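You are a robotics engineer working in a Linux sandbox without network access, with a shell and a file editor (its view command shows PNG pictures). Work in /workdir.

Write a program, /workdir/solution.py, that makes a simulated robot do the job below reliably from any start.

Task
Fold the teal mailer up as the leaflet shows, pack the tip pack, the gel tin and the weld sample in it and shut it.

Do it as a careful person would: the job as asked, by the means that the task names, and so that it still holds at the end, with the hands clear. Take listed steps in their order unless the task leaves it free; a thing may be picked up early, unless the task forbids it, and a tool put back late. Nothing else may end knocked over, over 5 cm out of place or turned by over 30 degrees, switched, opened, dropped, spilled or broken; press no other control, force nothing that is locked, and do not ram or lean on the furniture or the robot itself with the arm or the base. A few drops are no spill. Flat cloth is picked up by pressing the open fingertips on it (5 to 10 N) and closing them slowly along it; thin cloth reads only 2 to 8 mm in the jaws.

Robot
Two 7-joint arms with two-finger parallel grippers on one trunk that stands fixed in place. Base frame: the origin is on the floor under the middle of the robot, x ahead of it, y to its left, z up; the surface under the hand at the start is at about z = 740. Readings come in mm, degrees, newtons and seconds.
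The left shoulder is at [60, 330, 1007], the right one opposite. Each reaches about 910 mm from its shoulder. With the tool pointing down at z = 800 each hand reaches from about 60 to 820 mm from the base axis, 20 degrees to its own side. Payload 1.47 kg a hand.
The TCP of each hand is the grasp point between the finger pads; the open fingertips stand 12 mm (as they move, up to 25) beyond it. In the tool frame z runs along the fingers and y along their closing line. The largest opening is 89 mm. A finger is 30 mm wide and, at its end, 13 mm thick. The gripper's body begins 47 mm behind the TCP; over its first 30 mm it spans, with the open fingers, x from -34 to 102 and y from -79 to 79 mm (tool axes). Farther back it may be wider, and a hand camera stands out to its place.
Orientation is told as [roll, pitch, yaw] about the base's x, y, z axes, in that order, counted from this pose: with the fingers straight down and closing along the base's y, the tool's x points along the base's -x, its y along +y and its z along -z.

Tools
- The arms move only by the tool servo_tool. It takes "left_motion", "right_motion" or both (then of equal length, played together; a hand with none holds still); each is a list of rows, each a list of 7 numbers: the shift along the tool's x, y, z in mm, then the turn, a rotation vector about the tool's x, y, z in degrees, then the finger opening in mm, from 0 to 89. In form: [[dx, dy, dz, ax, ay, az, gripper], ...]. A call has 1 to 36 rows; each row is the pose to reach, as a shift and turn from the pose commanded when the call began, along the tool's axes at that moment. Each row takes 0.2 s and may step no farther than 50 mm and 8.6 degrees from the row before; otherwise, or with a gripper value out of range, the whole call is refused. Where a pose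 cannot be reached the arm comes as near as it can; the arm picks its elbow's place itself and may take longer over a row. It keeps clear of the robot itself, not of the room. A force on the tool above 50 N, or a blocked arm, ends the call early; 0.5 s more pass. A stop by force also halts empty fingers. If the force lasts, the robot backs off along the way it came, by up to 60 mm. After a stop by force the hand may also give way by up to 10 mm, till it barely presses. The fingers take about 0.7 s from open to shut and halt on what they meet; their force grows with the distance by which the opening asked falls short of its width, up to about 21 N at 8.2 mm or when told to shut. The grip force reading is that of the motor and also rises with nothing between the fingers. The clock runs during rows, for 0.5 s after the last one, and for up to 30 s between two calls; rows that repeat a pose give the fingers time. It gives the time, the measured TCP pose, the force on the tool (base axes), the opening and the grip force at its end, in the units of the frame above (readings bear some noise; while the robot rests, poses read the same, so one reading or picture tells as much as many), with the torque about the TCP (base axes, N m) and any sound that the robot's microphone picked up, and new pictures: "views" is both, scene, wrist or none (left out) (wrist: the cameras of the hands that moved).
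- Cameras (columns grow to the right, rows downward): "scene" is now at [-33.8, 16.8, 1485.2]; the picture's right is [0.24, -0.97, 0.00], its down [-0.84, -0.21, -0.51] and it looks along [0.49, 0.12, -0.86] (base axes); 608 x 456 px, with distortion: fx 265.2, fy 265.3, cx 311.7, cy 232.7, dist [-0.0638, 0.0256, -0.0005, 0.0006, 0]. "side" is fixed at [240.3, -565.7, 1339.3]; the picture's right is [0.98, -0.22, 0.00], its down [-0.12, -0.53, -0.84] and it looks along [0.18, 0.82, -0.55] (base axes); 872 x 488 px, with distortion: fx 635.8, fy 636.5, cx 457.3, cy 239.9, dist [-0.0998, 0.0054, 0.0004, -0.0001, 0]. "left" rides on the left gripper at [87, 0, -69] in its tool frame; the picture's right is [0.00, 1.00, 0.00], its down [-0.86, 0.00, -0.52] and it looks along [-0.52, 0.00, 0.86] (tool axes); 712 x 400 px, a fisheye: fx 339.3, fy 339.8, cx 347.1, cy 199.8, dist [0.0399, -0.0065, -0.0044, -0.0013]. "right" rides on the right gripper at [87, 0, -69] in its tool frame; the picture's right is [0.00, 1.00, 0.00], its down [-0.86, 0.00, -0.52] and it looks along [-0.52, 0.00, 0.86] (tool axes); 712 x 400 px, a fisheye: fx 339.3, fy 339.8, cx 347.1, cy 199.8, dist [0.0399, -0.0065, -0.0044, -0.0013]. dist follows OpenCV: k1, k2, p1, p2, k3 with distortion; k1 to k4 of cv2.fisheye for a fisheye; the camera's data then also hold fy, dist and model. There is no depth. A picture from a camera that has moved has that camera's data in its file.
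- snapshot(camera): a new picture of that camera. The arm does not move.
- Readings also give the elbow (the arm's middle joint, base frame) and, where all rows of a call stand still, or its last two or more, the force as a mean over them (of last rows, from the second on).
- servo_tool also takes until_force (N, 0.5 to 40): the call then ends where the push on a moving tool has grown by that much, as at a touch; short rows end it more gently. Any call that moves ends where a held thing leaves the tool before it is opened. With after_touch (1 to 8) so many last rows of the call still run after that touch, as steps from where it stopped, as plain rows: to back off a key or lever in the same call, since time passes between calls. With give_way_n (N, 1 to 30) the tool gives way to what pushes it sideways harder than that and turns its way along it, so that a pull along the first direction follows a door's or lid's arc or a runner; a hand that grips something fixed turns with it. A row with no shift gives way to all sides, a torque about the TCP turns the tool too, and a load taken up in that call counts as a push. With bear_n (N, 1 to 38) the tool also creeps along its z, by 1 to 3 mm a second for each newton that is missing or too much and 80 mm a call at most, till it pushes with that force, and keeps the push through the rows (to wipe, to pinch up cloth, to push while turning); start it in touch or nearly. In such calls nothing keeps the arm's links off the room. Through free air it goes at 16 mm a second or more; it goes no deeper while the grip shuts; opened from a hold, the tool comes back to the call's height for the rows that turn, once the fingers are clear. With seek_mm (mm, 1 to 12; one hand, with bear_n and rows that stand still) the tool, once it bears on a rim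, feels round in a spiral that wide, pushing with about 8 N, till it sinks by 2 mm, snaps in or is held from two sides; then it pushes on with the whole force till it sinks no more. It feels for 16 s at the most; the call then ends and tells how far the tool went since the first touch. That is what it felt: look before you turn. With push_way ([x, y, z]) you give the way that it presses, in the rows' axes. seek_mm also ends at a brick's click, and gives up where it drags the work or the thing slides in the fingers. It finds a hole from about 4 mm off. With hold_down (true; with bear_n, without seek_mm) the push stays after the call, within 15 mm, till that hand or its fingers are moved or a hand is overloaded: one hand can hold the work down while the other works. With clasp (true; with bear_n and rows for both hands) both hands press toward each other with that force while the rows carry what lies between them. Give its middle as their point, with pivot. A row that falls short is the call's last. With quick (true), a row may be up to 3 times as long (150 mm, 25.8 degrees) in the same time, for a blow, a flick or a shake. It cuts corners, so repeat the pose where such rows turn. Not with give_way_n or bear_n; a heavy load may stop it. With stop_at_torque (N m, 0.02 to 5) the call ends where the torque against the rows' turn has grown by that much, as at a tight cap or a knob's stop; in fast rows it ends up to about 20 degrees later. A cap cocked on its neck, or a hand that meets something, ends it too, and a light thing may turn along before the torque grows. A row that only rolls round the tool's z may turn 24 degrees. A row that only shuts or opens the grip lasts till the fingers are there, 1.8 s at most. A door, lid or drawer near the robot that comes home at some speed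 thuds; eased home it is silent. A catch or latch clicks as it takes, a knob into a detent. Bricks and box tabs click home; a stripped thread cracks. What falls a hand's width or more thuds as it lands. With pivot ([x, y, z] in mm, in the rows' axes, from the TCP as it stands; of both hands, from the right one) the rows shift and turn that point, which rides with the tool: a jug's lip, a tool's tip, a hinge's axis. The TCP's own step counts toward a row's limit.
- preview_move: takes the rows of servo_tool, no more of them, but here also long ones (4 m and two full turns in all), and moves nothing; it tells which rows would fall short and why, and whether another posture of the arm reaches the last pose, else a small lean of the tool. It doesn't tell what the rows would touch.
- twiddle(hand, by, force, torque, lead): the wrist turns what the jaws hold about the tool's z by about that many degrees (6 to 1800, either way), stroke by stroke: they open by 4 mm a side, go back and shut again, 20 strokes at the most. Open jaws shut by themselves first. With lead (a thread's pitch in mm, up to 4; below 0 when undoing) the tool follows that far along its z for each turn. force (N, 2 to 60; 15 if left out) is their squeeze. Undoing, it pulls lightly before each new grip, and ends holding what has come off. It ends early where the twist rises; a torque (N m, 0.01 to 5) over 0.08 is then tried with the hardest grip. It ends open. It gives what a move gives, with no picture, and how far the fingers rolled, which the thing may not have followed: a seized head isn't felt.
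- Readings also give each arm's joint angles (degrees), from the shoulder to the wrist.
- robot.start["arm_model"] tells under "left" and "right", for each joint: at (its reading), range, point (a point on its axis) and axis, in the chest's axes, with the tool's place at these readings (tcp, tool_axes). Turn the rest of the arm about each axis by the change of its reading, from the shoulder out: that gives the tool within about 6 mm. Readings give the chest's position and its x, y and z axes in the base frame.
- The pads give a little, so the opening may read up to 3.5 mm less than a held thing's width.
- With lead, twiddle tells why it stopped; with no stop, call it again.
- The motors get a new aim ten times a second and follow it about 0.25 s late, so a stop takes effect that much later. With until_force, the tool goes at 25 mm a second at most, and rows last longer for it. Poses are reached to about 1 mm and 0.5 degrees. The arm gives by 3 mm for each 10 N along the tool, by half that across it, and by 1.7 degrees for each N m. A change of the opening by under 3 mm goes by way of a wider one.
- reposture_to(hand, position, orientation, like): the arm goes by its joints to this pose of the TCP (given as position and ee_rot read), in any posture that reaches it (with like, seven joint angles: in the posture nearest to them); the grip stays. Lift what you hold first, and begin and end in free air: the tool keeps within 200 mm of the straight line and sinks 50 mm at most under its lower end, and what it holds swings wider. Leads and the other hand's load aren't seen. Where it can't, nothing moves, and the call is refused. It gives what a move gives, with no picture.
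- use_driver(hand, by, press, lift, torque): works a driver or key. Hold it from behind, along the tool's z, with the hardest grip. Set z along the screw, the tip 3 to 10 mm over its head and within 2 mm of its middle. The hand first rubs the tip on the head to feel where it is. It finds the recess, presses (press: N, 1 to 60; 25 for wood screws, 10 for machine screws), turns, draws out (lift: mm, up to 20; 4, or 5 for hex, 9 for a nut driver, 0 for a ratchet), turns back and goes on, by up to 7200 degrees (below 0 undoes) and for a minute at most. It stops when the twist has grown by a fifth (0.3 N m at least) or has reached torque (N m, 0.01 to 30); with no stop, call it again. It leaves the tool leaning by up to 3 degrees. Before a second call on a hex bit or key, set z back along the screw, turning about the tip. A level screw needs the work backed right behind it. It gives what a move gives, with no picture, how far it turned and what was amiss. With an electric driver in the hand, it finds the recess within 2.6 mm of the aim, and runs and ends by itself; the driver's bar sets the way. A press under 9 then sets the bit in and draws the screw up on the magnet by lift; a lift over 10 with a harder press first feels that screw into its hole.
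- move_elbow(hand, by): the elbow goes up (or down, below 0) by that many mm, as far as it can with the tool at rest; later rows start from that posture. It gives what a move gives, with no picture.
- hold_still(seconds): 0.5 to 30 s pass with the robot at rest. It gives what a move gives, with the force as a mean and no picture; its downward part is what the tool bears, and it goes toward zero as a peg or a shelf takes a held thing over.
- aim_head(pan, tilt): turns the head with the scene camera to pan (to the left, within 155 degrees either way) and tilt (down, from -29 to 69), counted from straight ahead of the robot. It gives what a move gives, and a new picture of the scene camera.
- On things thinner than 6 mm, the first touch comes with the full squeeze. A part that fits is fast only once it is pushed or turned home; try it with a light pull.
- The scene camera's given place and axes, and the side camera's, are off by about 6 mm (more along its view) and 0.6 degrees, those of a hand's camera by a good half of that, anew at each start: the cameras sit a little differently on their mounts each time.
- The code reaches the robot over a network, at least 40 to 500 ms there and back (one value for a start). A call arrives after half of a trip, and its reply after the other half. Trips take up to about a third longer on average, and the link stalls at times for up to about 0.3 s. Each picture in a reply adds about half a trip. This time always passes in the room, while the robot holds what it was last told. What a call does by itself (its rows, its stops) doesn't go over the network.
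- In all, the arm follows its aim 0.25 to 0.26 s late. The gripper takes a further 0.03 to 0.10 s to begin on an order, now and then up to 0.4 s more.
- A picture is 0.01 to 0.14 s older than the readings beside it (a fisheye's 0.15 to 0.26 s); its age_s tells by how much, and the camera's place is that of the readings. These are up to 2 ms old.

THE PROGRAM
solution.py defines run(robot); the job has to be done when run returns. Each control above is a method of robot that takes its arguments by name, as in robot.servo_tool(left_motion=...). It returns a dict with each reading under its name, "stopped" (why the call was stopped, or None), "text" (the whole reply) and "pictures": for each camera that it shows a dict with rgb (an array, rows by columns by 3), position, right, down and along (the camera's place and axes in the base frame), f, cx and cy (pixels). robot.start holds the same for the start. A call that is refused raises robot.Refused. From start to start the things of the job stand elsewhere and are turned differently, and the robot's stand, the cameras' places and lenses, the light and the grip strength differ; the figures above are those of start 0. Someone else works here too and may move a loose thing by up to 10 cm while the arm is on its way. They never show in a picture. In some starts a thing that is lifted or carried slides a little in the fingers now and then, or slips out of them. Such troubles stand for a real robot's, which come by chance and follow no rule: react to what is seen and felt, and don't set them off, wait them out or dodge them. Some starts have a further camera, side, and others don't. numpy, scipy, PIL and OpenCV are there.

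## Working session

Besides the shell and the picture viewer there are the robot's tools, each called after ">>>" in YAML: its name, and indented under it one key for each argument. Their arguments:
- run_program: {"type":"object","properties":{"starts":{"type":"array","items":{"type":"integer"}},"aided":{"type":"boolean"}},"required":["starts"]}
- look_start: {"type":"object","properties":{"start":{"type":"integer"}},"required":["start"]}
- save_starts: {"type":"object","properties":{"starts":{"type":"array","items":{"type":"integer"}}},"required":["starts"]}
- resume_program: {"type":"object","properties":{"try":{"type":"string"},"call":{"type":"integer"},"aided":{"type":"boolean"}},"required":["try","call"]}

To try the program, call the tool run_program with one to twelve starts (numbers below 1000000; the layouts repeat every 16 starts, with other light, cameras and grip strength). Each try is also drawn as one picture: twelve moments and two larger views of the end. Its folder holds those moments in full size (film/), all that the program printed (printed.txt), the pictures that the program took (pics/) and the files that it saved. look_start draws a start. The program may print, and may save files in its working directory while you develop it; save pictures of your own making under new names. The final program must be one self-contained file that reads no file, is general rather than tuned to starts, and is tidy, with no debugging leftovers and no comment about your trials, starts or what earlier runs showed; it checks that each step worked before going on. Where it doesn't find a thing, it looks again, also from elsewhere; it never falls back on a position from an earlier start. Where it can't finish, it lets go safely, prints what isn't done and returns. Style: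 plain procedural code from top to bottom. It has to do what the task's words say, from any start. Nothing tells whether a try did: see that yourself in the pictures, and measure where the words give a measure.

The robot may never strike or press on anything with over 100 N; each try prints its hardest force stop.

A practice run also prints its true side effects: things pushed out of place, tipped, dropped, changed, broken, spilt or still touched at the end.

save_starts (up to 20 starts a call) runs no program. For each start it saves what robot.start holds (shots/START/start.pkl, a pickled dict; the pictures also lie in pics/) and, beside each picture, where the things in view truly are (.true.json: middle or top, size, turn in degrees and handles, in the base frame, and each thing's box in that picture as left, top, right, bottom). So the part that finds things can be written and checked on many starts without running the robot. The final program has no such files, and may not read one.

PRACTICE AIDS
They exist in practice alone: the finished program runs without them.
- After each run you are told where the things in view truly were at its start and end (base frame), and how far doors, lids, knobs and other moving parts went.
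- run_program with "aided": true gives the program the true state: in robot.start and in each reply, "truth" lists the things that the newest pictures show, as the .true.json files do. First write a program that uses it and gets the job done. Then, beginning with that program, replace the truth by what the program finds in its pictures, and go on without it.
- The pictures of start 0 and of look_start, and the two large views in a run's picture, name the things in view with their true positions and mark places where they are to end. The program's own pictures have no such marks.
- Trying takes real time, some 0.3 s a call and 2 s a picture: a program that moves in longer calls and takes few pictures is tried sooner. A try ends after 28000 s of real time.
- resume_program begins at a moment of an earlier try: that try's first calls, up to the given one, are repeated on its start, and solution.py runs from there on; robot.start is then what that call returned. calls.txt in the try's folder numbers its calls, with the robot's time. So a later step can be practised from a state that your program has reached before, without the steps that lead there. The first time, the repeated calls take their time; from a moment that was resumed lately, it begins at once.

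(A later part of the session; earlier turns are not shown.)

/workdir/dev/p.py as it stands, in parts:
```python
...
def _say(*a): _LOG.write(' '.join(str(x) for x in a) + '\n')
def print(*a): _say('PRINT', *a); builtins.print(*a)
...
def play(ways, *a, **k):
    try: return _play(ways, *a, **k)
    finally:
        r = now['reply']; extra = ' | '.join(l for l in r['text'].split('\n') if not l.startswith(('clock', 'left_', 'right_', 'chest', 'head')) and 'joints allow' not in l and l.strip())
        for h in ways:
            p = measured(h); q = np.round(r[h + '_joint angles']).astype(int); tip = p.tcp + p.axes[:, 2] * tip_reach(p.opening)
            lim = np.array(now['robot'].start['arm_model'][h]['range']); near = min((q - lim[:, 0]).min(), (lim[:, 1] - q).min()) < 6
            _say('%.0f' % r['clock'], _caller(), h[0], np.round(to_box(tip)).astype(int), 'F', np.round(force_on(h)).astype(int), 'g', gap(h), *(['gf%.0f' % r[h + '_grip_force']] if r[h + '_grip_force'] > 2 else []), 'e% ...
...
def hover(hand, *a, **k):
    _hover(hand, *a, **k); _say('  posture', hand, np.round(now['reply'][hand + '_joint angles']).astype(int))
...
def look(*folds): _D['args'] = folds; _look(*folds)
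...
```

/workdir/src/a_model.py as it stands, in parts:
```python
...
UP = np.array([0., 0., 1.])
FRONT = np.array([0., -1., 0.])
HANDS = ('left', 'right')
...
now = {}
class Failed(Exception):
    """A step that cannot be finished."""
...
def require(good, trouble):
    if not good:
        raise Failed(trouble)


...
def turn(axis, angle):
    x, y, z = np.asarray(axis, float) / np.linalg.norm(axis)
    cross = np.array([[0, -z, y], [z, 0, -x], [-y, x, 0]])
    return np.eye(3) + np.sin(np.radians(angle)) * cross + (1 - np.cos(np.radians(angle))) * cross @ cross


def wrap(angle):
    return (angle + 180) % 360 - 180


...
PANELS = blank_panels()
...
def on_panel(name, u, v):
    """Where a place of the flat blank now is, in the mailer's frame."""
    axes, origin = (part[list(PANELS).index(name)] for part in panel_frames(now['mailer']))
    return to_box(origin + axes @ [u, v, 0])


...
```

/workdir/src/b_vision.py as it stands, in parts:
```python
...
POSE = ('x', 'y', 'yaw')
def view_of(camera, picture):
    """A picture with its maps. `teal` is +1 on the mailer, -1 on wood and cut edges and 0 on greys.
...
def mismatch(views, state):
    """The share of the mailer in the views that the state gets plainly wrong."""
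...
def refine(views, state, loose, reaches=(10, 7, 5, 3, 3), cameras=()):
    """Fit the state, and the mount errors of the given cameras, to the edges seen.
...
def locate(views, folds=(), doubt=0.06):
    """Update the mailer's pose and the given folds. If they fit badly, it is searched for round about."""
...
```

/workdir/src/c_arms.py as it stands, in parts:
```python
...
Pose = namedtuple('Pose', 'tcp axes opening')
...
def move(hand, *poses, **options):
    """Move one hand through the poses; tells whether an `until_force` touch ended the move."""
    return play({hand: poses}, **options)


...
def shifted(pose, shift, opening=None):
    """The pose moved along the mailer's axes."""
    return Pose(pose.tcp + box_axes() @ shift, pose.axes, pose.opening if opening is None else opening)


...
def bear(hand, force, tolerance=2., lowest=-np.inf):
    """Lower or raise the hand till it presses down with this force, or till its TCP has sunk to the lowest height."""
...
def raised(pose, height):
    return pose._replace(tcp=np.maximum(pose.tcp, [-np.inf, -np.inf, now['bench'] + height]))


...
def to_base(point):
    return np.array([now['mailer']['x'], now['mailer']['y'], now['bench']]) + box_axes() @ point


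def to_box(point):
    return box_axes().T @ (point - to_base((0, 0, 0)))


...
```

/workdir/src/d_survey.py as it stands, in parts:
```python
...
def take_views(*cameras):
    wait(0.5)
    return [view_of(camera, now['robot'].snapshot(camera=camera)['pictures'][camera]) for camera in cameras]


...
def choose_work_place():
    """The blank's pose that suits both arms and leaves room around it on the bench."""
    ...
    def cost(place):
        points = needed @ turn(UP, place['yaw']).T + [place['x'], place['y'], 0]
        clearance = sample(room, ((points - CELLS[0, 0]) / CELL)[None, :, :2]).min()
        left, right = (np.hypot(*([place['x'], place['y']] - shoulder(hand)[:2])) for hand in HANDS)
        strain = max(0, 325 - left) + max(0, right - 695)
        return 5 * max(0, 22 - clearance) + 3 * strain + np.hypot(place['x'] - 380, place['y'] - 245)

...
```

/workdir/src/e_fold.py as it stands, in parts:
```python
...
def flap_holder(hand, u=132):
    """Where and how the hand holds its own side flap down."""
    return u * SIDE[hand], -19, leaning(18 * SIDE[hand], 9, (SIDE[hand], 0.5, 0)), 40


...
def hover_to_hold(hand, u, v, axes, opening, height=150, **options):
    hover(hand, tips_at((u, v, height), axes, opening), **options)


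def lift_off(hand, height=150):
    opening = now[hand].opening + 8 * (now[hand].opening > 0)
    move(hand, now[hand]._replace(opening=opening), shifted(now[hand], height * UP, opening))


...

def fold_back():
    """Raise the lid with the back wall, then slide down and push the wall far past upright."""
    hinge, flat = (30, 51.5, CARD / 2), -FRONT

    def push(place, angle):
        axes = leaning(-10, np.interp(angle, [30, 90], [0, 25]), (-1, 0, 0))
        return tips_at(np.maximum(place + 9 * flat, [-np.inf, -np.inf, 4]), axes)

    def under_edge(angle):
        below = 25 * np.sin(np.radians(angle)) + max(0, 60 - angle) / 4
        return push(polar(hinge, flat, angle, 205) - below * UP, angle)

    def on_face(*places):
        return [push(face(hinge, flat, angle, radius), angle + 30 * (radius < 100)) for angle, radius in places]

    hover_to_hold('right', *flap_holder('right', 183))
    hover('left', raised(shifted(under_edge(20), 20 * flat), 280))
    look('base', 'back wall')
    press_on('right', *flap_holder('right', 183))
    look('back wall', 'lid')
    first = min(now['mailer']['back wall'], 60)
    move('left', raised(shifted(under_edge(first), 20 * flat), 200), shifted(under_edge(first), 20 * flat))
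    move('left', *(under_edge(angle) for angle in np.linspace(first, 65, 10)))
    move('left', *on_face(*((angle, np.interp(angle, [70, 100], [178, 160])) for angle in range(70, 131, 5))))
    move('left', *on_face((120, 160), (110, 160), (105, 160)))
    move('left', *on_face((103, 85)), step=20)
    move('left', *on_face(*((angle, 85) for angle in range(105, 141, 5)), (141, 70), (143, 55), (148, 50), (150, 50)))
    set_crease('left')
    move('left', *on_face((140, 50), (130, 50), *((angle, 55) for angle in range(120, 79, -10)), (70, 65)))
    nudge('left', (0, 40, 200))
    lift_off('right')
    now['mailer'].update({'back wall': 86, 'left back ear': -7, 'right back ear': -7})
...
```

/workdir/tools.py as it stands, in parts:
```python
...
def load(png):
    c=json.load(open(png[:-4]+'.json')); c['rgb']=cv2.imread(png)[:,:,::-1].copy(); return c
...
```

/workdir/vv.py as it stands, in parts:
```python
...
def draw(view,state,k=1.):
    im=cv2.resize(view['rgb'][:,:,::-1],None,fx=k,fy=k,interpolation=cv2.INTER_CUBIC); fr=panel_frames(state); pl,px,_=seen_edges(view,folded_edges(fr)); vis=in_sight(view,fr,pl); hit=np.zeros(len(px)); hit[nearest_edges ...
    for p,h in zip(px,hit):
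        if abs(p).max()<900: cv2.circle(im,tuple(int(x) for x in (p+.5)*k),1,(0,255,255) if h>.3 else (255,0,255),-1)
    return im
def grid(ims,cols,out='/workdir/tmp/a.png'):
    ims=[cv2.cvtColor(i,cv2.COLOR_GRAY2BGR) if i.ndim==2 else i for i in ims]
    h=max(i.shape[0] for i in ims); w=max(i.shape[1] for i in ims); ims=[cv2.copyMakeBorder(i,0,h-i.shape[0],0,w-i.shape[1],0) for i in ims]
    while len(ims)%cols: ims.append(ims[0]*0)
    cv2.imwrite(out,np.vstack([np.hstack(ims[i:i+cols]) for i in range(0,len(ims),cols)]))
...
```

View /workdir/tmp/a.png

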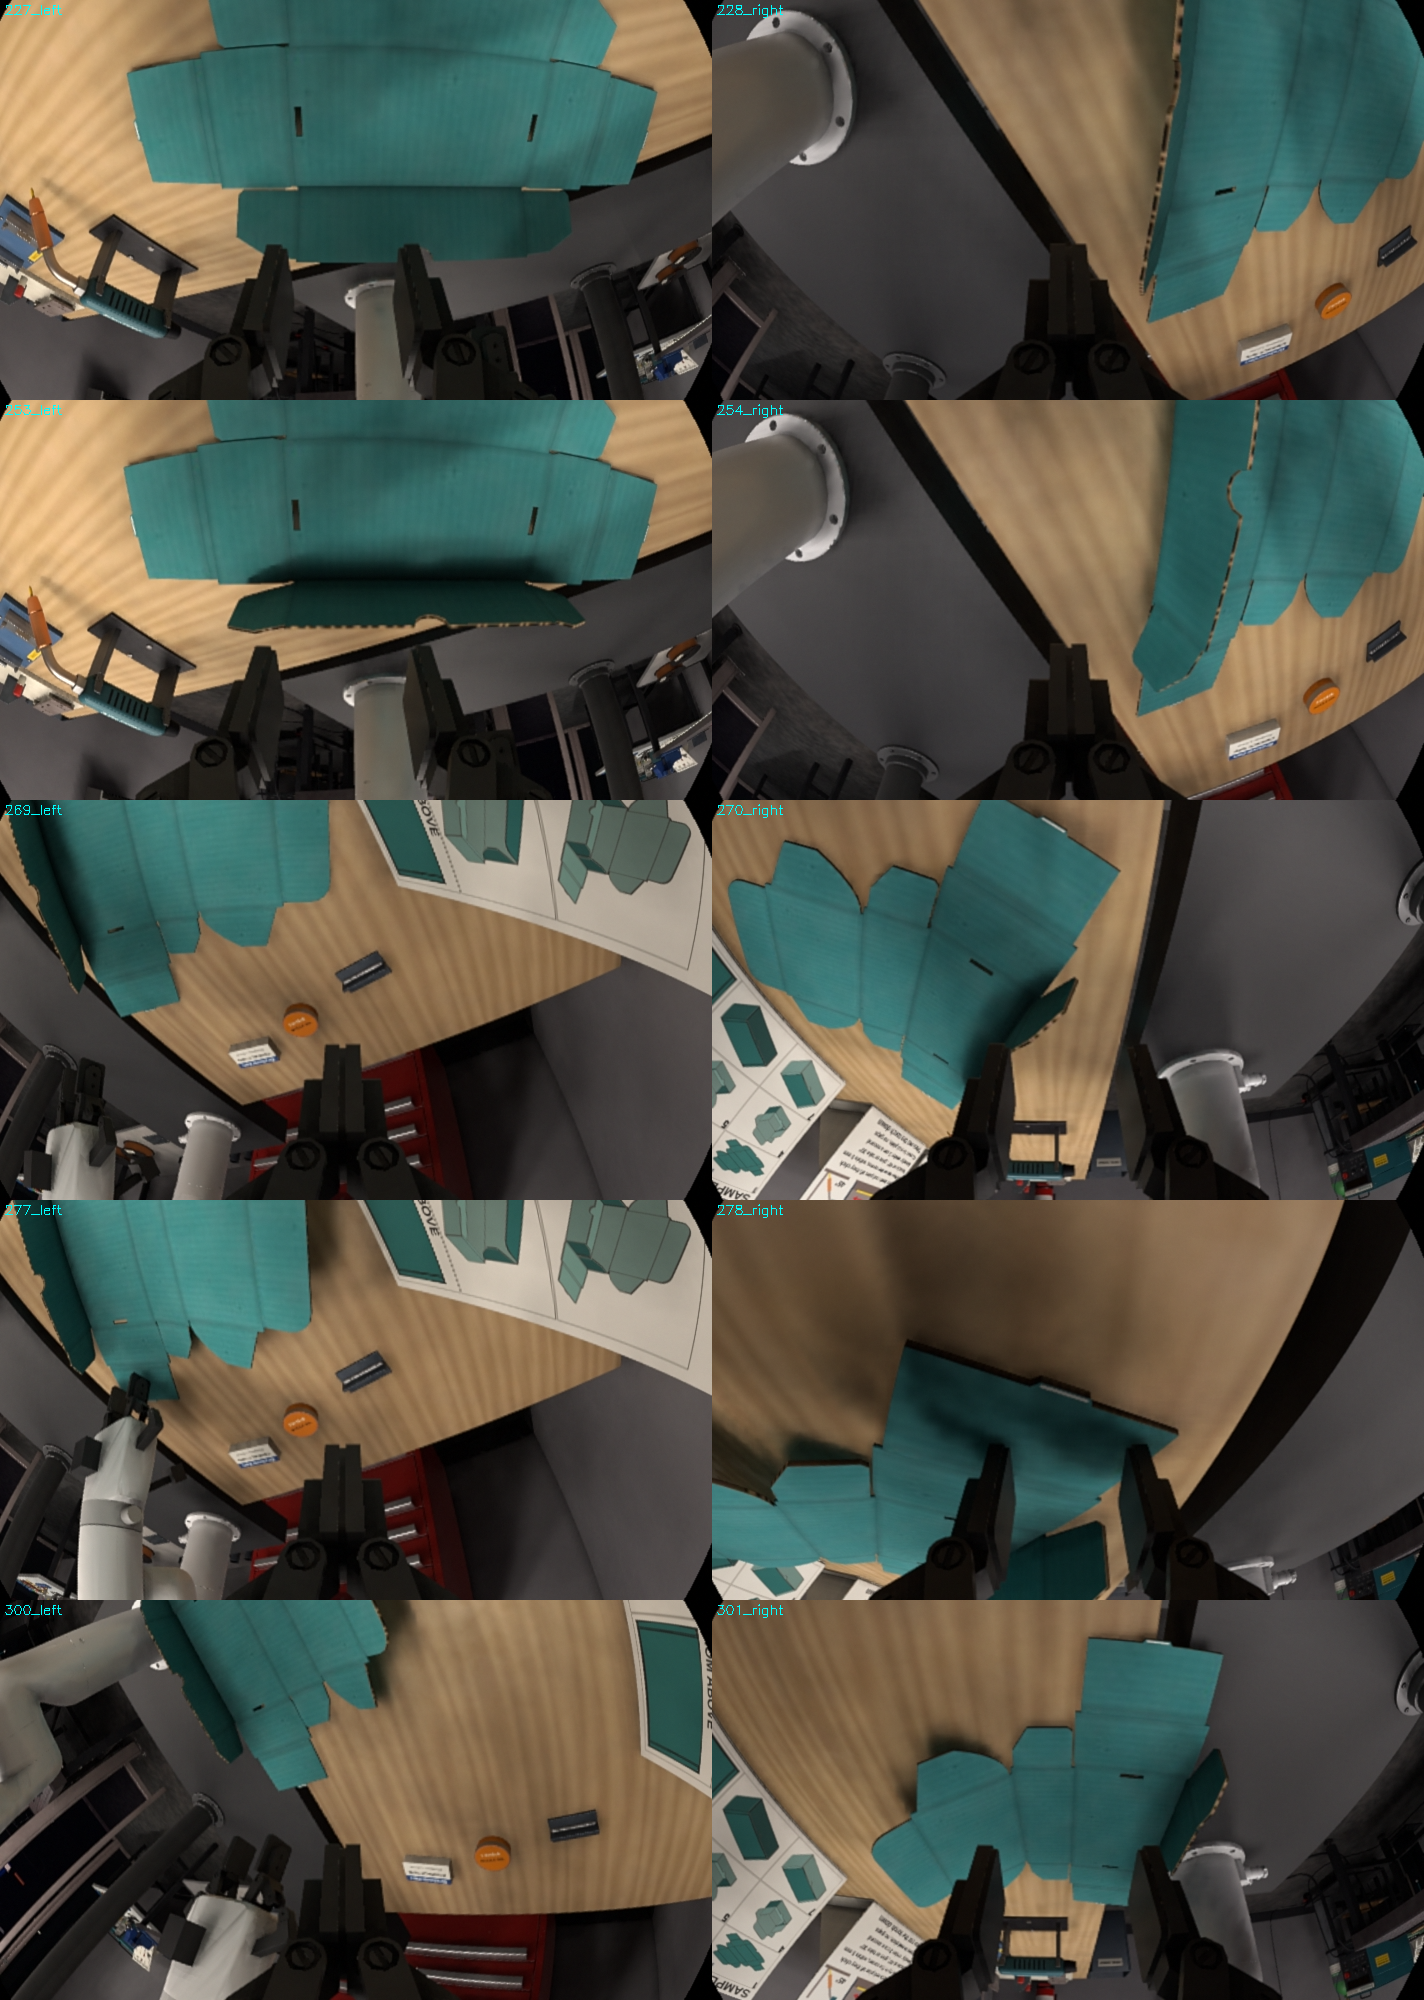

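```bash
cd /workdir && cat > tmp/rp.py <<'E'
exec(open('/workdir/vv.py').read())
import json
def V(d,k):
    j=json.load(open(d+k+'.json')); j={a:(np.array(b) if isinstance(b,list) else b) for a,b in j.items()}
    j['rgb']=cv2.imread(d+k+'.png')[:,:,::-1]; j.setdefault('model','pinhole'); return view_of(k.split('_')[1],j)
def show(t): print(t,{k:round(float(v),1) for k,v in now['mailer'].items() if abs(v)>1.5},flush=True)
s=sys.argv[1]; d='runs/076_start%s/pics/'%s
names=sorted(f[:-4] for f in os.listdir(d) if f.endswith('.png')); print(names)
import re
x,y,yaw={'170':(325,155,-68),'167':(548,218,52)}[s]
now['bench']=740.; now['mount']={c:np.zeros(6) for c in ('scene',*HANDS)}
sc=[i for i,n in enumerate(names) if 'scene' in n and not n.startswith('000')]
views=[V(d,k) for k in names[sc[1]:sc[1]+9]]
st=dict.fromkeys(PANELS,0.)|{'x':x,'y':y,'yaw':yaw}
st=refine(views[:3],st,POSE,(16,10,6)); now['mailer']=refine(views,st,POSE,(16,10,6,4,3),('scene',*HANDS)); show('survey')
v=V(d,names[sc[2]]); take_views=lambda *c:[v]; g=choose_work_place(); print(g)
pickle.dump((now['mount'],g),open('tmp/m%s.pkl'%s,'wb'))
if s=='170':
    now['mailer'].update({'front wall': 44, 'back wall': 19}, **g)
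    for a,b,f in (('210_left','211_right',('base', 'front wall', 'back wall')),('227_left','228_right',('base', 'front wall', 'back wall')),('237_left','238_right',('front wall',)),('253_left','254_right',('base', 'front wall', 'back wall')),('269_left','270_right',('base','back wall')),('277_left','278_right',('back wall','lid'))):
        if a in('237_left','277_left'): now['mailer']['base']=0
        if a=='253_left': now['mailer'].update({'front wall': 86, 'left front ear': -16, 'right front ear': -16})
        vs=[V(d,a),V(d,b)]; locate(vs,f); show(a); print(mismatch(vs,now['mailer']))
    grid([draw(v,now['mailer'],1.5) for v in vs],1)
E
python3 tmp/rp.py 170 & python3 tmp/rp.py 167 > tmp/167.txt; wait; cat tmp/167.txt; for r in runs/074_start*; do grep -h "fold_back" $r/log.txt | head -12 | cut -c1-200; break; done
```

```text
['000_left', '000_right', '000_scene', '000_side', '010_scene', '011_left', '012_right', '025_scene', '026_left', '027_right', '034_left', '040_left', '046_left', '056_right', '062_right', '068_right', '075_scene', '085_left', '086_right', '112_left', '113_right', '139_left', '140_right', '161_left', '162_right', '178_left', '179_right', '210_left', '211_right', '227_left', '228_right', '237_left', '238_right', '253_left', '254_right', '269_left', '270_right', '277_left', '278_right', '300_left', '301_right', '312_scene', '313_left', '314_right', '325_left', '326_right', '337_left', '338_right', '355_scene', '356_left', '357_right', '366_left', '367_right', '380_scene', '381_left', '382_right']
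survey {'x': 325.4, 'y': 155.5, 'yaw': -68.2}
{'x': np.float64(350.0), 'y': np.float64(180.0), 'yaw': np.float64(-119.34987578006988)}
210_left {'base': 19.8, 'front wall': 42.7, 'back wall': 20.3, 'x': 350.8, 'y': 178.4, 'yaw': -118.6}
0.0004893358531317494
227_left {'base': 20.1, 'front wall': 42.1, 'back wall': 21.5, 'left front ear': -1.8, 'right outer wall': 1.6, 'x': 351.2, 'y': 178.2, 'yaw': -118.6}
0.0003047468808260433
237_left {'front wall': 42.9, 'back wall': 21.1, 'left front ear': -1.6, 'x': 351.9, 'y': 177.9, 'yaw': -118.7}
0.003513677149873807
253_left {'base': 21.2, 'front wall': 87.3, 'back wall': 22.4, 'left front ear': -17.6, 'right front ear': -16.6, 'right outer wall': 1.7, 'x': 353.9, 'y': 176.7, 'yaw': -118.4}
0.00034696565682526423
269_left {'base': 21.3, 'front wall': 87.3, 'back wall': 22.6, 'left front ear': -17.6, 'right front ear': -16.8, 'right outer wall': 1.6, 'x': 354.4, 'y': 176.5, 'yaw': -118.6}
0.0011482939632545932
277_left {'front wall': 87.7, 'back wall': 21.8, 'lid': -1.5, 'left front ear': -17.7, 'right front ear': -17.2, 'right outer wall': 1.6, 'right wall top': -1.7, 'x': 354.2, 'y': 177.5, 'yaw': -118.6}
0.019544072641328392
['000_left', '000_right', '000_scene', '000_side', '010_scene', '011_left', '012_right', '026_scene', '027_left', '028_right', '035_left', '041_left', '047_left', '057_right', '063_right', '069_right', '075_scene', '085_left', '086_right', '106_left', '107_right', '126_left', '127_right', '142_left', '143_right', '158_left', '159_right', '175_left', '176_right', '196_left', '197_right', '222_left', '223_right', '238_left', '239_right', '254_left', '255_right', '286_left', '287_right', '303_left', '304_right', '311_left', '312_right', '326_left', '327_right', '350_scene', '351_left', '352_right', '371_scene',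 '372_left', '373_right', '390_scene', '391_left', '392_right', '409_scene', '410_left', '411_right']
survey {'x': 547.7, 'y': 216.9, 'yaw': 51.6}
{'x': np.float64(420.0), 'y': np.float64(260.0), 'yaw': np.float64(-103.0035408517495)}
405 press_on<fold_back r [181 -20  77] F [0 0 0] g 39.7 e1.9   
408 press_on<fold_back r [181 -20  13] F [0 0 0] g 39.7 e2.0 base:2  
409 press_on<fold_back r [181 -19   8] F [ 5 -1 12] g 40.2 e4.1 base:0  
416 fold_back<achieve l [ 30 270  62] F [0 0 0] g 0.2 gf23 e2.0   
419 fold_back<achieve l [ 30 149 167] F [-2  3  5] g 0.2 gf22 e3.6 back wall:52, lid:14, tuck flap:5, x:386  
422 fold_back<achieve l [ 31 -41 126] F [0 2 1] g 0.2 gf23 e1.8 back wall:122, lid:9, tuck flap:2  
424 fold_back<achieve l [ 32  20 156] F [0 1 0] g 0.2 gf23 e2.4 back wall:100, lid:5  
426 fold_back<achieve l [30 40 84] F [0 1 0] g 0.2 gf23 e2.4 lid:4  
429 fold_back<achieve l [29 19 32] F [ 1  3 10] g 0.2 gf23 e4.4 back wall:139, lid:2, left back ear:-4, right back ear:-4  
442 fold_back<achieve l [30 83 62] F [-2  0  0] g 0.2 gf23 e1.5 back wall:86, left back ear:-7, right back ear:-7  
444 fold_back<achieve l [ 31 125 261] F [ 1 -1 -1] g 0.2 gf22 e1.5   
447 lift_off<fold_back r [182 -19 151] F [1 0 1] g 47.5 e1.8   
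```

View /workdir/tmp/a.png

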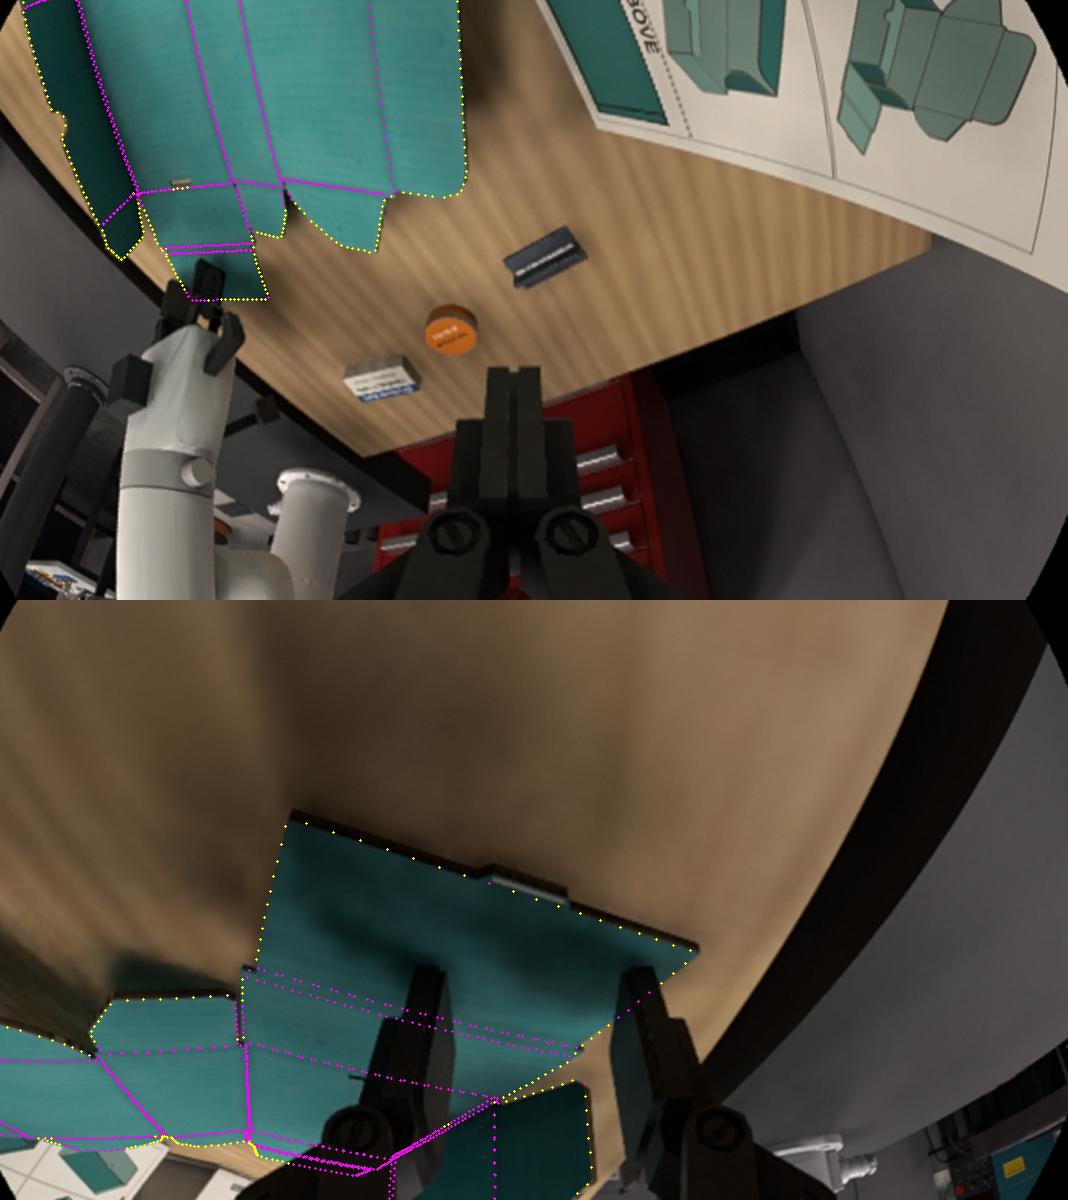

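```bash
cd /workdir; grep -h "held thing" runs/0[67]*/log.txt | awk '{print $2}' | sort | uniq -c | sort -rn | head; grep "held thing" runs/0[4567]*/log.txt | grep fold_back | cut -c1-330 | head; for r in runs/074_start* runs/075_start*; do echo $r $(grep -h "fold_back<achieve l" $r/log.txt | sed -n 2p | cut -d' ' -f4- | cut -c1-130); done
for s in 160 161 162 163 164 165 166 168 169 170 171; do python3 - $s <<'E'
import sys
L=[l.split() for l in open('runs/076_start%s/calls.txt'%sys.argv[1]) if l[0].isdigit()]
t=[float(l[1]) for l in L]; n=[l[3][:4] for l in L]
h=[i for i in range(1,len(L)) if n[i]=='hold' and t[i]-t[i-1]>2.9]
i=h[2]; j=max(k for k in range(i) if n[k]=='snap')
print(sys.argv[1],[round(t[k]-t[k-1],1) for k in range(j-8,i)])
E
done
cat >> tmp/rp.py <<'E'
if s=='167':
    now['mailer'].update({'x':440,'y':215,'yaw':-108})
    for a,b,f in (('196_left','197_right',()),('222_left','223_right',()),('238_left','239_right',()),('254_left','255_right',()),('286_left','287_right',('base', 'front wall', 'back wall'))):
        if a=='286_left': now['mailer'].update({'front wall': 44, 'back wall': 19,'base':19})
        vs=[V(d,a),V(d,b)]
        try: locate(vs,f); show(a)
        except Failed: print(a,'no')
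    grid([v['rgb'][:,:,::-1]],1)
E
python3 tmp/rp.py 167 | tail -7
```

```text
runs/074_start116 [ 30 149 167] F [-2 3 5] g 0.2 gf22 e3.6 back wall:52, lid:14, tuck flap:5, x:386
runs/074_start120 [ 30 149 167] F [-2 2 3] g 0.3 gf20 e3.3 back wall:52, lid:14, tuck flap:5, x:379, y:263, yaw:-101
runs/074_start126 [ 30 148 164] F [0 1 0] g 0.3 gf19 e0.3 back wall:55, lid:12, tuck flap:5
runs/074_start135 [ 29 147 165] F [1 1 0] g 0.2 gf23 e0.9 back wall:56, lid:11, tuck flap:4, x:418, y:241, yaw:-104
runs/074_start144 [ 28 149 168] F [-1 4 5] g 0.0 gf17 e4.2 back wall:52, lid:14, tuck flap:5, x:387, y:224
runs/074_start146 [ 29 149 168] F [0 3 5] g 0.0 gf21 e4.6 back wall:52, lid:14, tuck flap:5, x:385
runs/074_start149 [ 29 150 168] F [-1 4 6] g 0.1 gf21 e4.6 back wall:52, lid:14, tuck flap:5, x:421
runs/074_start150 [ 30 150 168] F [0 3 4] g 0.0 gf19 e4.7 back wall:52, lid:14, tuck flap:5
runs/074_start151 [ 28 149 168] F [-1 3 4] g 0.0 gf20 e4.7 back wall:52, lid:14, tuck flap:5, x:424, y:259
runs/074_start152 [ 30 150 168] F [-2 4 6] g 0.0 gf22 e4.5 back wall:52, lid:15, tuck flap:6, x:376
runs/074_start153 [ 26 150 168] F [-1 4 5] g 0.0 gf21 e5.5 back wall:53, lid:14, tuck flap:5, x:371, y:235
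runs/074_start154 [ 30 152 168] F [1 4 4] g 0.0 gf21 e5.5 back wall:52, lid:14, tuck flap:5, y:184
runs/075_start144 [ 31 150 168] F [-2 3 4] g 0.0 gf18 e4.5 back wall:52, lid:14, tuck flap:5
runs/075_start149 [ 29 150 168] F [-1 2 4] g 0.0 gf21 e4.4 back wall:53, lid:14, tuck flap:5
runs/075_start150 [ 29 148 169] F [-1 2 4] g 0.0 gf17 e4.6 back wall:53, lid:14, tuck flap:5, x:396, y:261, yaw:-102
runs/075_start152 [ 29 150 168] F [-1 3 4] g 0.3 gf21 e4.8 back wall:52, lid:14, tuck flap:6, x:383
160 [0.3, 2.5, 3.3, 1.2, 0.9, 0.9, 1.1, 0.2, 0.3, 3.8, 2.7, 3.3, 1.3, 1.4, 3.1, 0.9, 0.9, 0.8, 0.9]
161 [2.5, 3.2, 1.7, 0.7, 0.8, 0.7, 1.1, 0.1, 0.1, 3.8, 3.4, 3.1, 1.2, 1.4, 3.0, 0.7, 0.8]
162 [0.4, 2.6, 3.2, 1.3, 1.4, 0.8, 1.2, 0.1, 0.3, 3.7, 2.7, 3.3, 1.3, 1.5, 3.1, 0.8, 0.9, 0.9]
163 [3.3, 1.2, 0.8, 0.9, 1.3, 0.9, 1.1, 0.1, 0.3, 3.8, 2.6, 3.3, 1.2, 1.5, 3.0, 0.8, 0.9, 0.8]
164 [0.1, 0.1, 2.6, 3.4, 1.3, 0.8, 1.1, 0.1, 0.1, 3.8, 2.6, 3.1, 1.2, 1.4, 2.9, 0.8, 0.8, 0.8]
165 [3.6, 1.5, 1.2, 1.1, 1.6, 1.6, 1.3, 0.4, 0.6, 4.1, 2.9, 3.5, 1.5, 1.7, 3.3, 1.1, 1.1, 1.1]
166 [0.2, 2.5, 3.2, 1.2, 0.8, 0.8, 1.1, 0.0, 0.2, 4.5, 2.6, 3.3, 2.0, 1.4, 3.0, 0.8, 0.8]
168 [0.1, 2.5, 3.2, 1.2, 1.2, 0.8, 1.0, 0.1, 0.2, 3.6, 2.6, 3.2, 1.1, 1.4, 3.0, 0.7, 0.8, 0.7]
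169 [0.1, 2.4, 3.1, 1.2, 0.8, 0.7, 1.1, 0.0, 0.2, 3.6, 2.6, 3.2, 1.1, 1.4, 3.0, 0.7, 0.8, 0.8]
170 [0.3, 0.5, 2.7, 3.4, 1.4, 1.5, 1.5, 0.3, 0.5, 4.0, 2.6, 1.0, 3.5, 1.4, 1.7, 3.3, 1.0, 1.0, 1.1, 1.0, 1.0]
171 [0.2, 2.5, 3.4, 1.6, 1.7, 0.8, 1.1, 0.0, 0.2, 3.6, 2.6, 3.2, 1.3, 1.4, 3.0, 0.7, 0.8, 0.8]
survey {'x': 547.7, 'y': 216.9, 'yaw': 51.6}
{'x': np.float64(420.0), 'y': np.float64(260.0), 'yaw': np.float64(-103.0035408517495)}
196_left {'x': 545.9, 'y': 199.8, 'yaw': -138.5}
222_left {'x': 446.4, 'y': 199.1, 'yaw': -98.7}
238_left {'x': 443.8, 'y': 205.1, 'yaw': -108.8}
254_left {'x': 444.2, 'y': 205.5, 'yaw': -108.8}
286_left {'base': 19.9, 'front wall': 41.8, 'back wall': 20.3, 'x': 442.1, 'y': 206.1, 'yaw': -109.7}
```

```bash
cd /workdir && python3 - <<'E'
p='src/d_survey.py'; s=open(p).read()
s=s.replace("strain = max(0, 325 - left) + max(0, right - 695)","strain = max(0, 325 - left, left - 385) + max(0, right - 695)")
open(p,'w').write(s)
p='src/e_fold.py'; s=open(p).read()
s=s.replace('''def fold_back():
''','''def bring_back():
    """If the half-folded blank has been pushed off the work place, slide it back by its side flaps."""
    goal = now['work place']
    for _ in range(4):
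        if np.linalg.norm(to_box([goal['x'], goal['y'], now['bench']])) < 25:
            return
        for hand in HANDS:
            hover_to_hold(hand, *flap_holder(hand, 150))
        look('base', 'back wall', 'lid')
        for hand in HANDS:
            press_on(hand, *flap_holder(hand, 150), 8)
        for share in (1 / 3, 1 / 2, 1):
            middle, spun = to_base((0, 0, 0)), turn(UP, share * wrap(goal['yaw'] - now['mailer']['yaw']))
            now['mailer'].update({key: now['mailer'][key] + share * (goal[key] - now['mailer'][key]) for key in POSE})
            for hand in HANDS:
                bear(hand, 8)
            play({hand: [Pose(to_base((0, 0, 0)) + spun @ (now[hand].tcp - middle), spun @ now[hand].axes, 40)]
                  for hand in HANDS}, step=3, spin=1.2)
        for hand in HANDS:
            lift_off(hand)
        locate(take_views(*HANDS), ('base', 'back wall', 'lid'))
    raise Failed('the blank does not follow the fingers')


def flap_in_view():
    """Where the right hand's camera shows teal ahead of the fingers that hold the flap."""
    view = take_views('right')[0]
    return view['teal'][:int(view['cy']) + 35] > 0.3


def fold_back():
''')
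s=s.replace('''    hover_to_hold('right', *flap_holder('right', 183))
    hover('left', raised(shifted(under_edge(20), 20 * flat), 280))
    look('base', 'back wall')
    press_on('right', *flap_holder('right', 183))
    look('back wall', 'lid')
    first = min(now['mailer']['back wall'], 60)
    move('left', raised(shifted(under_edge(first), 20 * flat), 200), shifted(under_edge(first), 20 * flat))
    move('left', *(under_edge(angle) for angle in np.linspace(first, 65, 10)))
''','''    bring_back()
    hover_to_hold('right', *flap_holder('right', 183))
    hover('left', raised(shifted(under_edge(20), 20 * FRONT), 280))
    look('base', 'back wall')
    press_on('right', *flap_holder('right', 183), 28)
    look('back wall', 'lid')
    _, back, height = on_panel('tuck flap', 0, 260) - hinge
    first, flap = min(np.degrees(np.arctan2(height, back)), 60), flap_in_view()
    move('left', raised(shifted(under_edge(first), 20 * flat), 160), shifted(under_edge(first), 20 * flat))
    for angles in np.split(np.linspace(first, 65, 10), [5, 8]):
        move('left', *(under_edge(angle) for angle in angles))
        require((flap ^ flap_in_view()).sum() < 0.25 * flap.sum(), 'the blank slides under the holding hand')
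''')
open(p,'w').write(s)
E
cat dev/p.py
cat > dev/back.py <<'E'


_weak = [(403, 234), (339, 164), (478, 233), (367, 165)]; _n = []
_press_on = press_on
def press_on(hand, u, v, axes, opening=0., force=22.):
    c = [t for t in now['robot'].start['truth'] if t['name'] == 'teal mailer'][0]['centre']
    if force == 28 and not _n:
        _n.append(1)
        if any(np.hypot(c[0] - x, c[1] - y) < 8 for x, y in _weak):
            _press_on(hand, u, v, axes, opening, 8); bear(hand, 1.5, 0.7); _say('WEAK'); return
    _press_on(hand, u, v, axes, opening, force)
_fiv = flap_in_view; _f0 = []
def flap_in_view():
    import sys
    f = _fiv(); loc = sys._getframe(1).f_locals
    if 'flap' in loc: _say('FLAP', loc['flap'].sum(), round((loc['flap'] ^ f).sum() / loc['flap'].sum(), 3))
    return f
def fold_ears(hand):
    raise RuntimeError('end of this practice run')
E
./mk p.py back.py
```

```text
# ======== development patch
import pickle, sys, time, builtins
np.set_printoptions(precision=1, suppress=True, linewidth=220)
_LOG = open('log.txt', 'w', buffering=1)
def _say(*a): _LOG.write(' '.join(str(x) for x in a) + '\n')
def print(*a): _say('PRINT', *a); builtins.print(*a)
_D = {'truth': {}, 'seen': {}, 'n': 0, 't0': time.time()}
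def _truth(reply):
    for t in reply.get('truth') or []: _D['truth'][t['name']] = t
def _true_state():
    T = _D['truth']
    if 'teal mailer' not in T: return None
    m = T['teal mailer']; k = 51.5 * (1 - np.cos(np.radians(m['tilt'])))
    return {n: T.get('teal mailer ' + n, {}).get('now', 0.) for n in PANELS} | dict(x=m['centre'][0] + np.sin(np.radians(m['yaw'])) * k, y=m['centre'][1] - np.cos(np.radians(m['yaw'])) * k, yaw=m['yaw'], base=m['tilt'])
def _changes():
    s = _true_state() or {}; out = []
    for k, v in s.items():
        if abs(v - _D['seen'].get(k, 0)) > 1.2: _D['seen'][k] = v; out.append('%s:%d' % (k, round(v)))
    return ', '.join(out)
_note = note
def note(reply): _truth(reply); return _note(reply)
def _caller():
    f = sys._getframe(2); names = []
    while f and f.f_code.co_name != 'run':
        if f.f_code.co_name not in ('move', 'play', 'wrapped', '<lambda>', 'nudge', 'grip', '_play', 'both', 'repeat'): names.append(f.f_code.co_name)
        f = f.f_back
    return '<'.join(names[:2])
_play = play
def play(ways, *a, **k):
    try: return _play(ways, *a, **k)
    finally:
        r = now['reply']; extra = ' | '.join(l for l in r['text'].split('\n') if not l.startswith(('clock', 'left_', 'right_', 'chest', 'head')) and 'joints allow' not in l and l.strip())
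        for h in ways:
            p = measured(h); q = np.round(r[h + '_joint angles']).astype(int); tip = p.tcp + p.axes[:, 2] * tip_reach(p.opening)
            lim = np.array(now['robot'].start['arm_model'][h]['range']); near = min((q - lim[:, 0]).min(), (lim[:, 1] - q).min()) < 6
            _say('%.0f' % r['clock'], _caller(), h[0], np.round(to_box(tip)).astype(int), 'F', np.round(force_on(h)).astype(int), 'g', gap(h), *(['gf%.0f' % r[h + '_grip_force']] if r[h + '_grip_force'] > 2 else []), 'e%.1f' % np.linalg.norm(p.tcp - now[h].tcp), _changes(), ('LIM %s' % q) if near else '', extra[:200])
_hover = hover
def hover(hand, *a, **k):
    _hover(hand, *a, **k); _say('  posture', hand, np.round(now['reply'][hand + '_joint angles']).astype(int))
def take_views(*cameras):
    wait(.5); pics = {}
    for c in cameras:
        r = now['robot'].snapshot(camera=c); _truth(r); pics[c] = r['pictures'][c]
    _D['n'] += 1; name = 'v%04d_%s' % (now['reply']['clock'], _caller().replace('<', '-'))
    pickle.dump(dict(pics={c: dict(p, rgb=cv2.imencode('.png', p['rgb'])[1]) for c, p in pics.items()}, true=_true_state(), truth=_D['truth'], belief=dict(now['mailer']), mount=dict(now['mount']), bench=now['bench'],
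                     hands={h: tuple(measured(h)) for h in HANDS}, args=_D.get('args')), open(name + '.pkl', 'wb'))
    return [view_of(c, p) for c, p in pics.items()]
def _error():
    t, m = _true_state(), now['mailer']
    return '' if t is None else 'err %s %s' % (np.array([m['x'] - t['x'], m['y'] - t['y'], wrap(m['yaw'] - t['yaw'])]), {n: round(m[n] - t[n]) for n in PANELS if abs(m[n] - t[n]) > 6})
def _checkpoint(name):
    wait(.5); keep = {k: tuple(v) if k in HANDS else v for k, v in now.items() if k not in ('robot', 'reply', 'views')}
    pickle.dump(dict(keep, clock=now['reply']['clock'], truth=_D['truth']), open('cp_%s.pkl' % name, 'wb')); _say('== checkpoint', name, now['reply']['clock'], 'real %.0f' % (time.time() - _D['t0']), _error())
def _stage(f):
    def wrapped(*a):
        name = '_'.join([f.__name__] + [str(x).replace(' ', '') for x in a])
        if _D.get('done'): return
        if 'RESUME' in globals() and not _D.get('resumed'):
            if name == RESUME[0]:
                import base64; d = pickle.loads(base64.b64decode(min(RESUME[1], key=lambda c: abs(c[0] - now['robot'].start['clock']))[1])); _D['truth'] = d.pop('truth'); now.update(d); _D['resumed'] = True
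                for h in HANDS: now[h] = Pose(*now[h])
            return
        f(*a); _checkpoint(name)
        if name == globals().get('UNTIL'): _D['done'] = True
    return wrapped
_achieve = achieve
def achieve(aim, step, *a):
    def f(*a): _achieve(aim, step, *a)
    f.__name__ = step.__name__; _stage(f)(*a)
_choose = choose_work_place
def choose_work_place():
    g = _choose(); _say('GOAL', {k: round(float(v)) for k, v in g.items()}); return g

_locate = locate
def locate(views, folds=(), *a):
    t0 = time.time()
    try: _locate(views, folds, *a)
    finally: _say('  look', _caller(), _error(), 'mis %.2f' % mismatch(views, now['mailer']), {f: round(now['mailer'][f]) for f in folds[:4]}, '%.0fs' % (time.time() - t0))
_look = look
def look(*folds): _D['args'] = folds; _look(*folds)
_spot = spot_item
def spot_item(name, *a):
    p = _spot(name, *a); t = _D['truth'].get(name); _say('  item', name, a[0], p, t and (t['centre'], t['yaw'], t['tilt']), 'score %.2f' % _D['score']); return p
_match = match_item
def match_item(*a):
    r = _match(*a); _D['score'] = r[0]; return r
```

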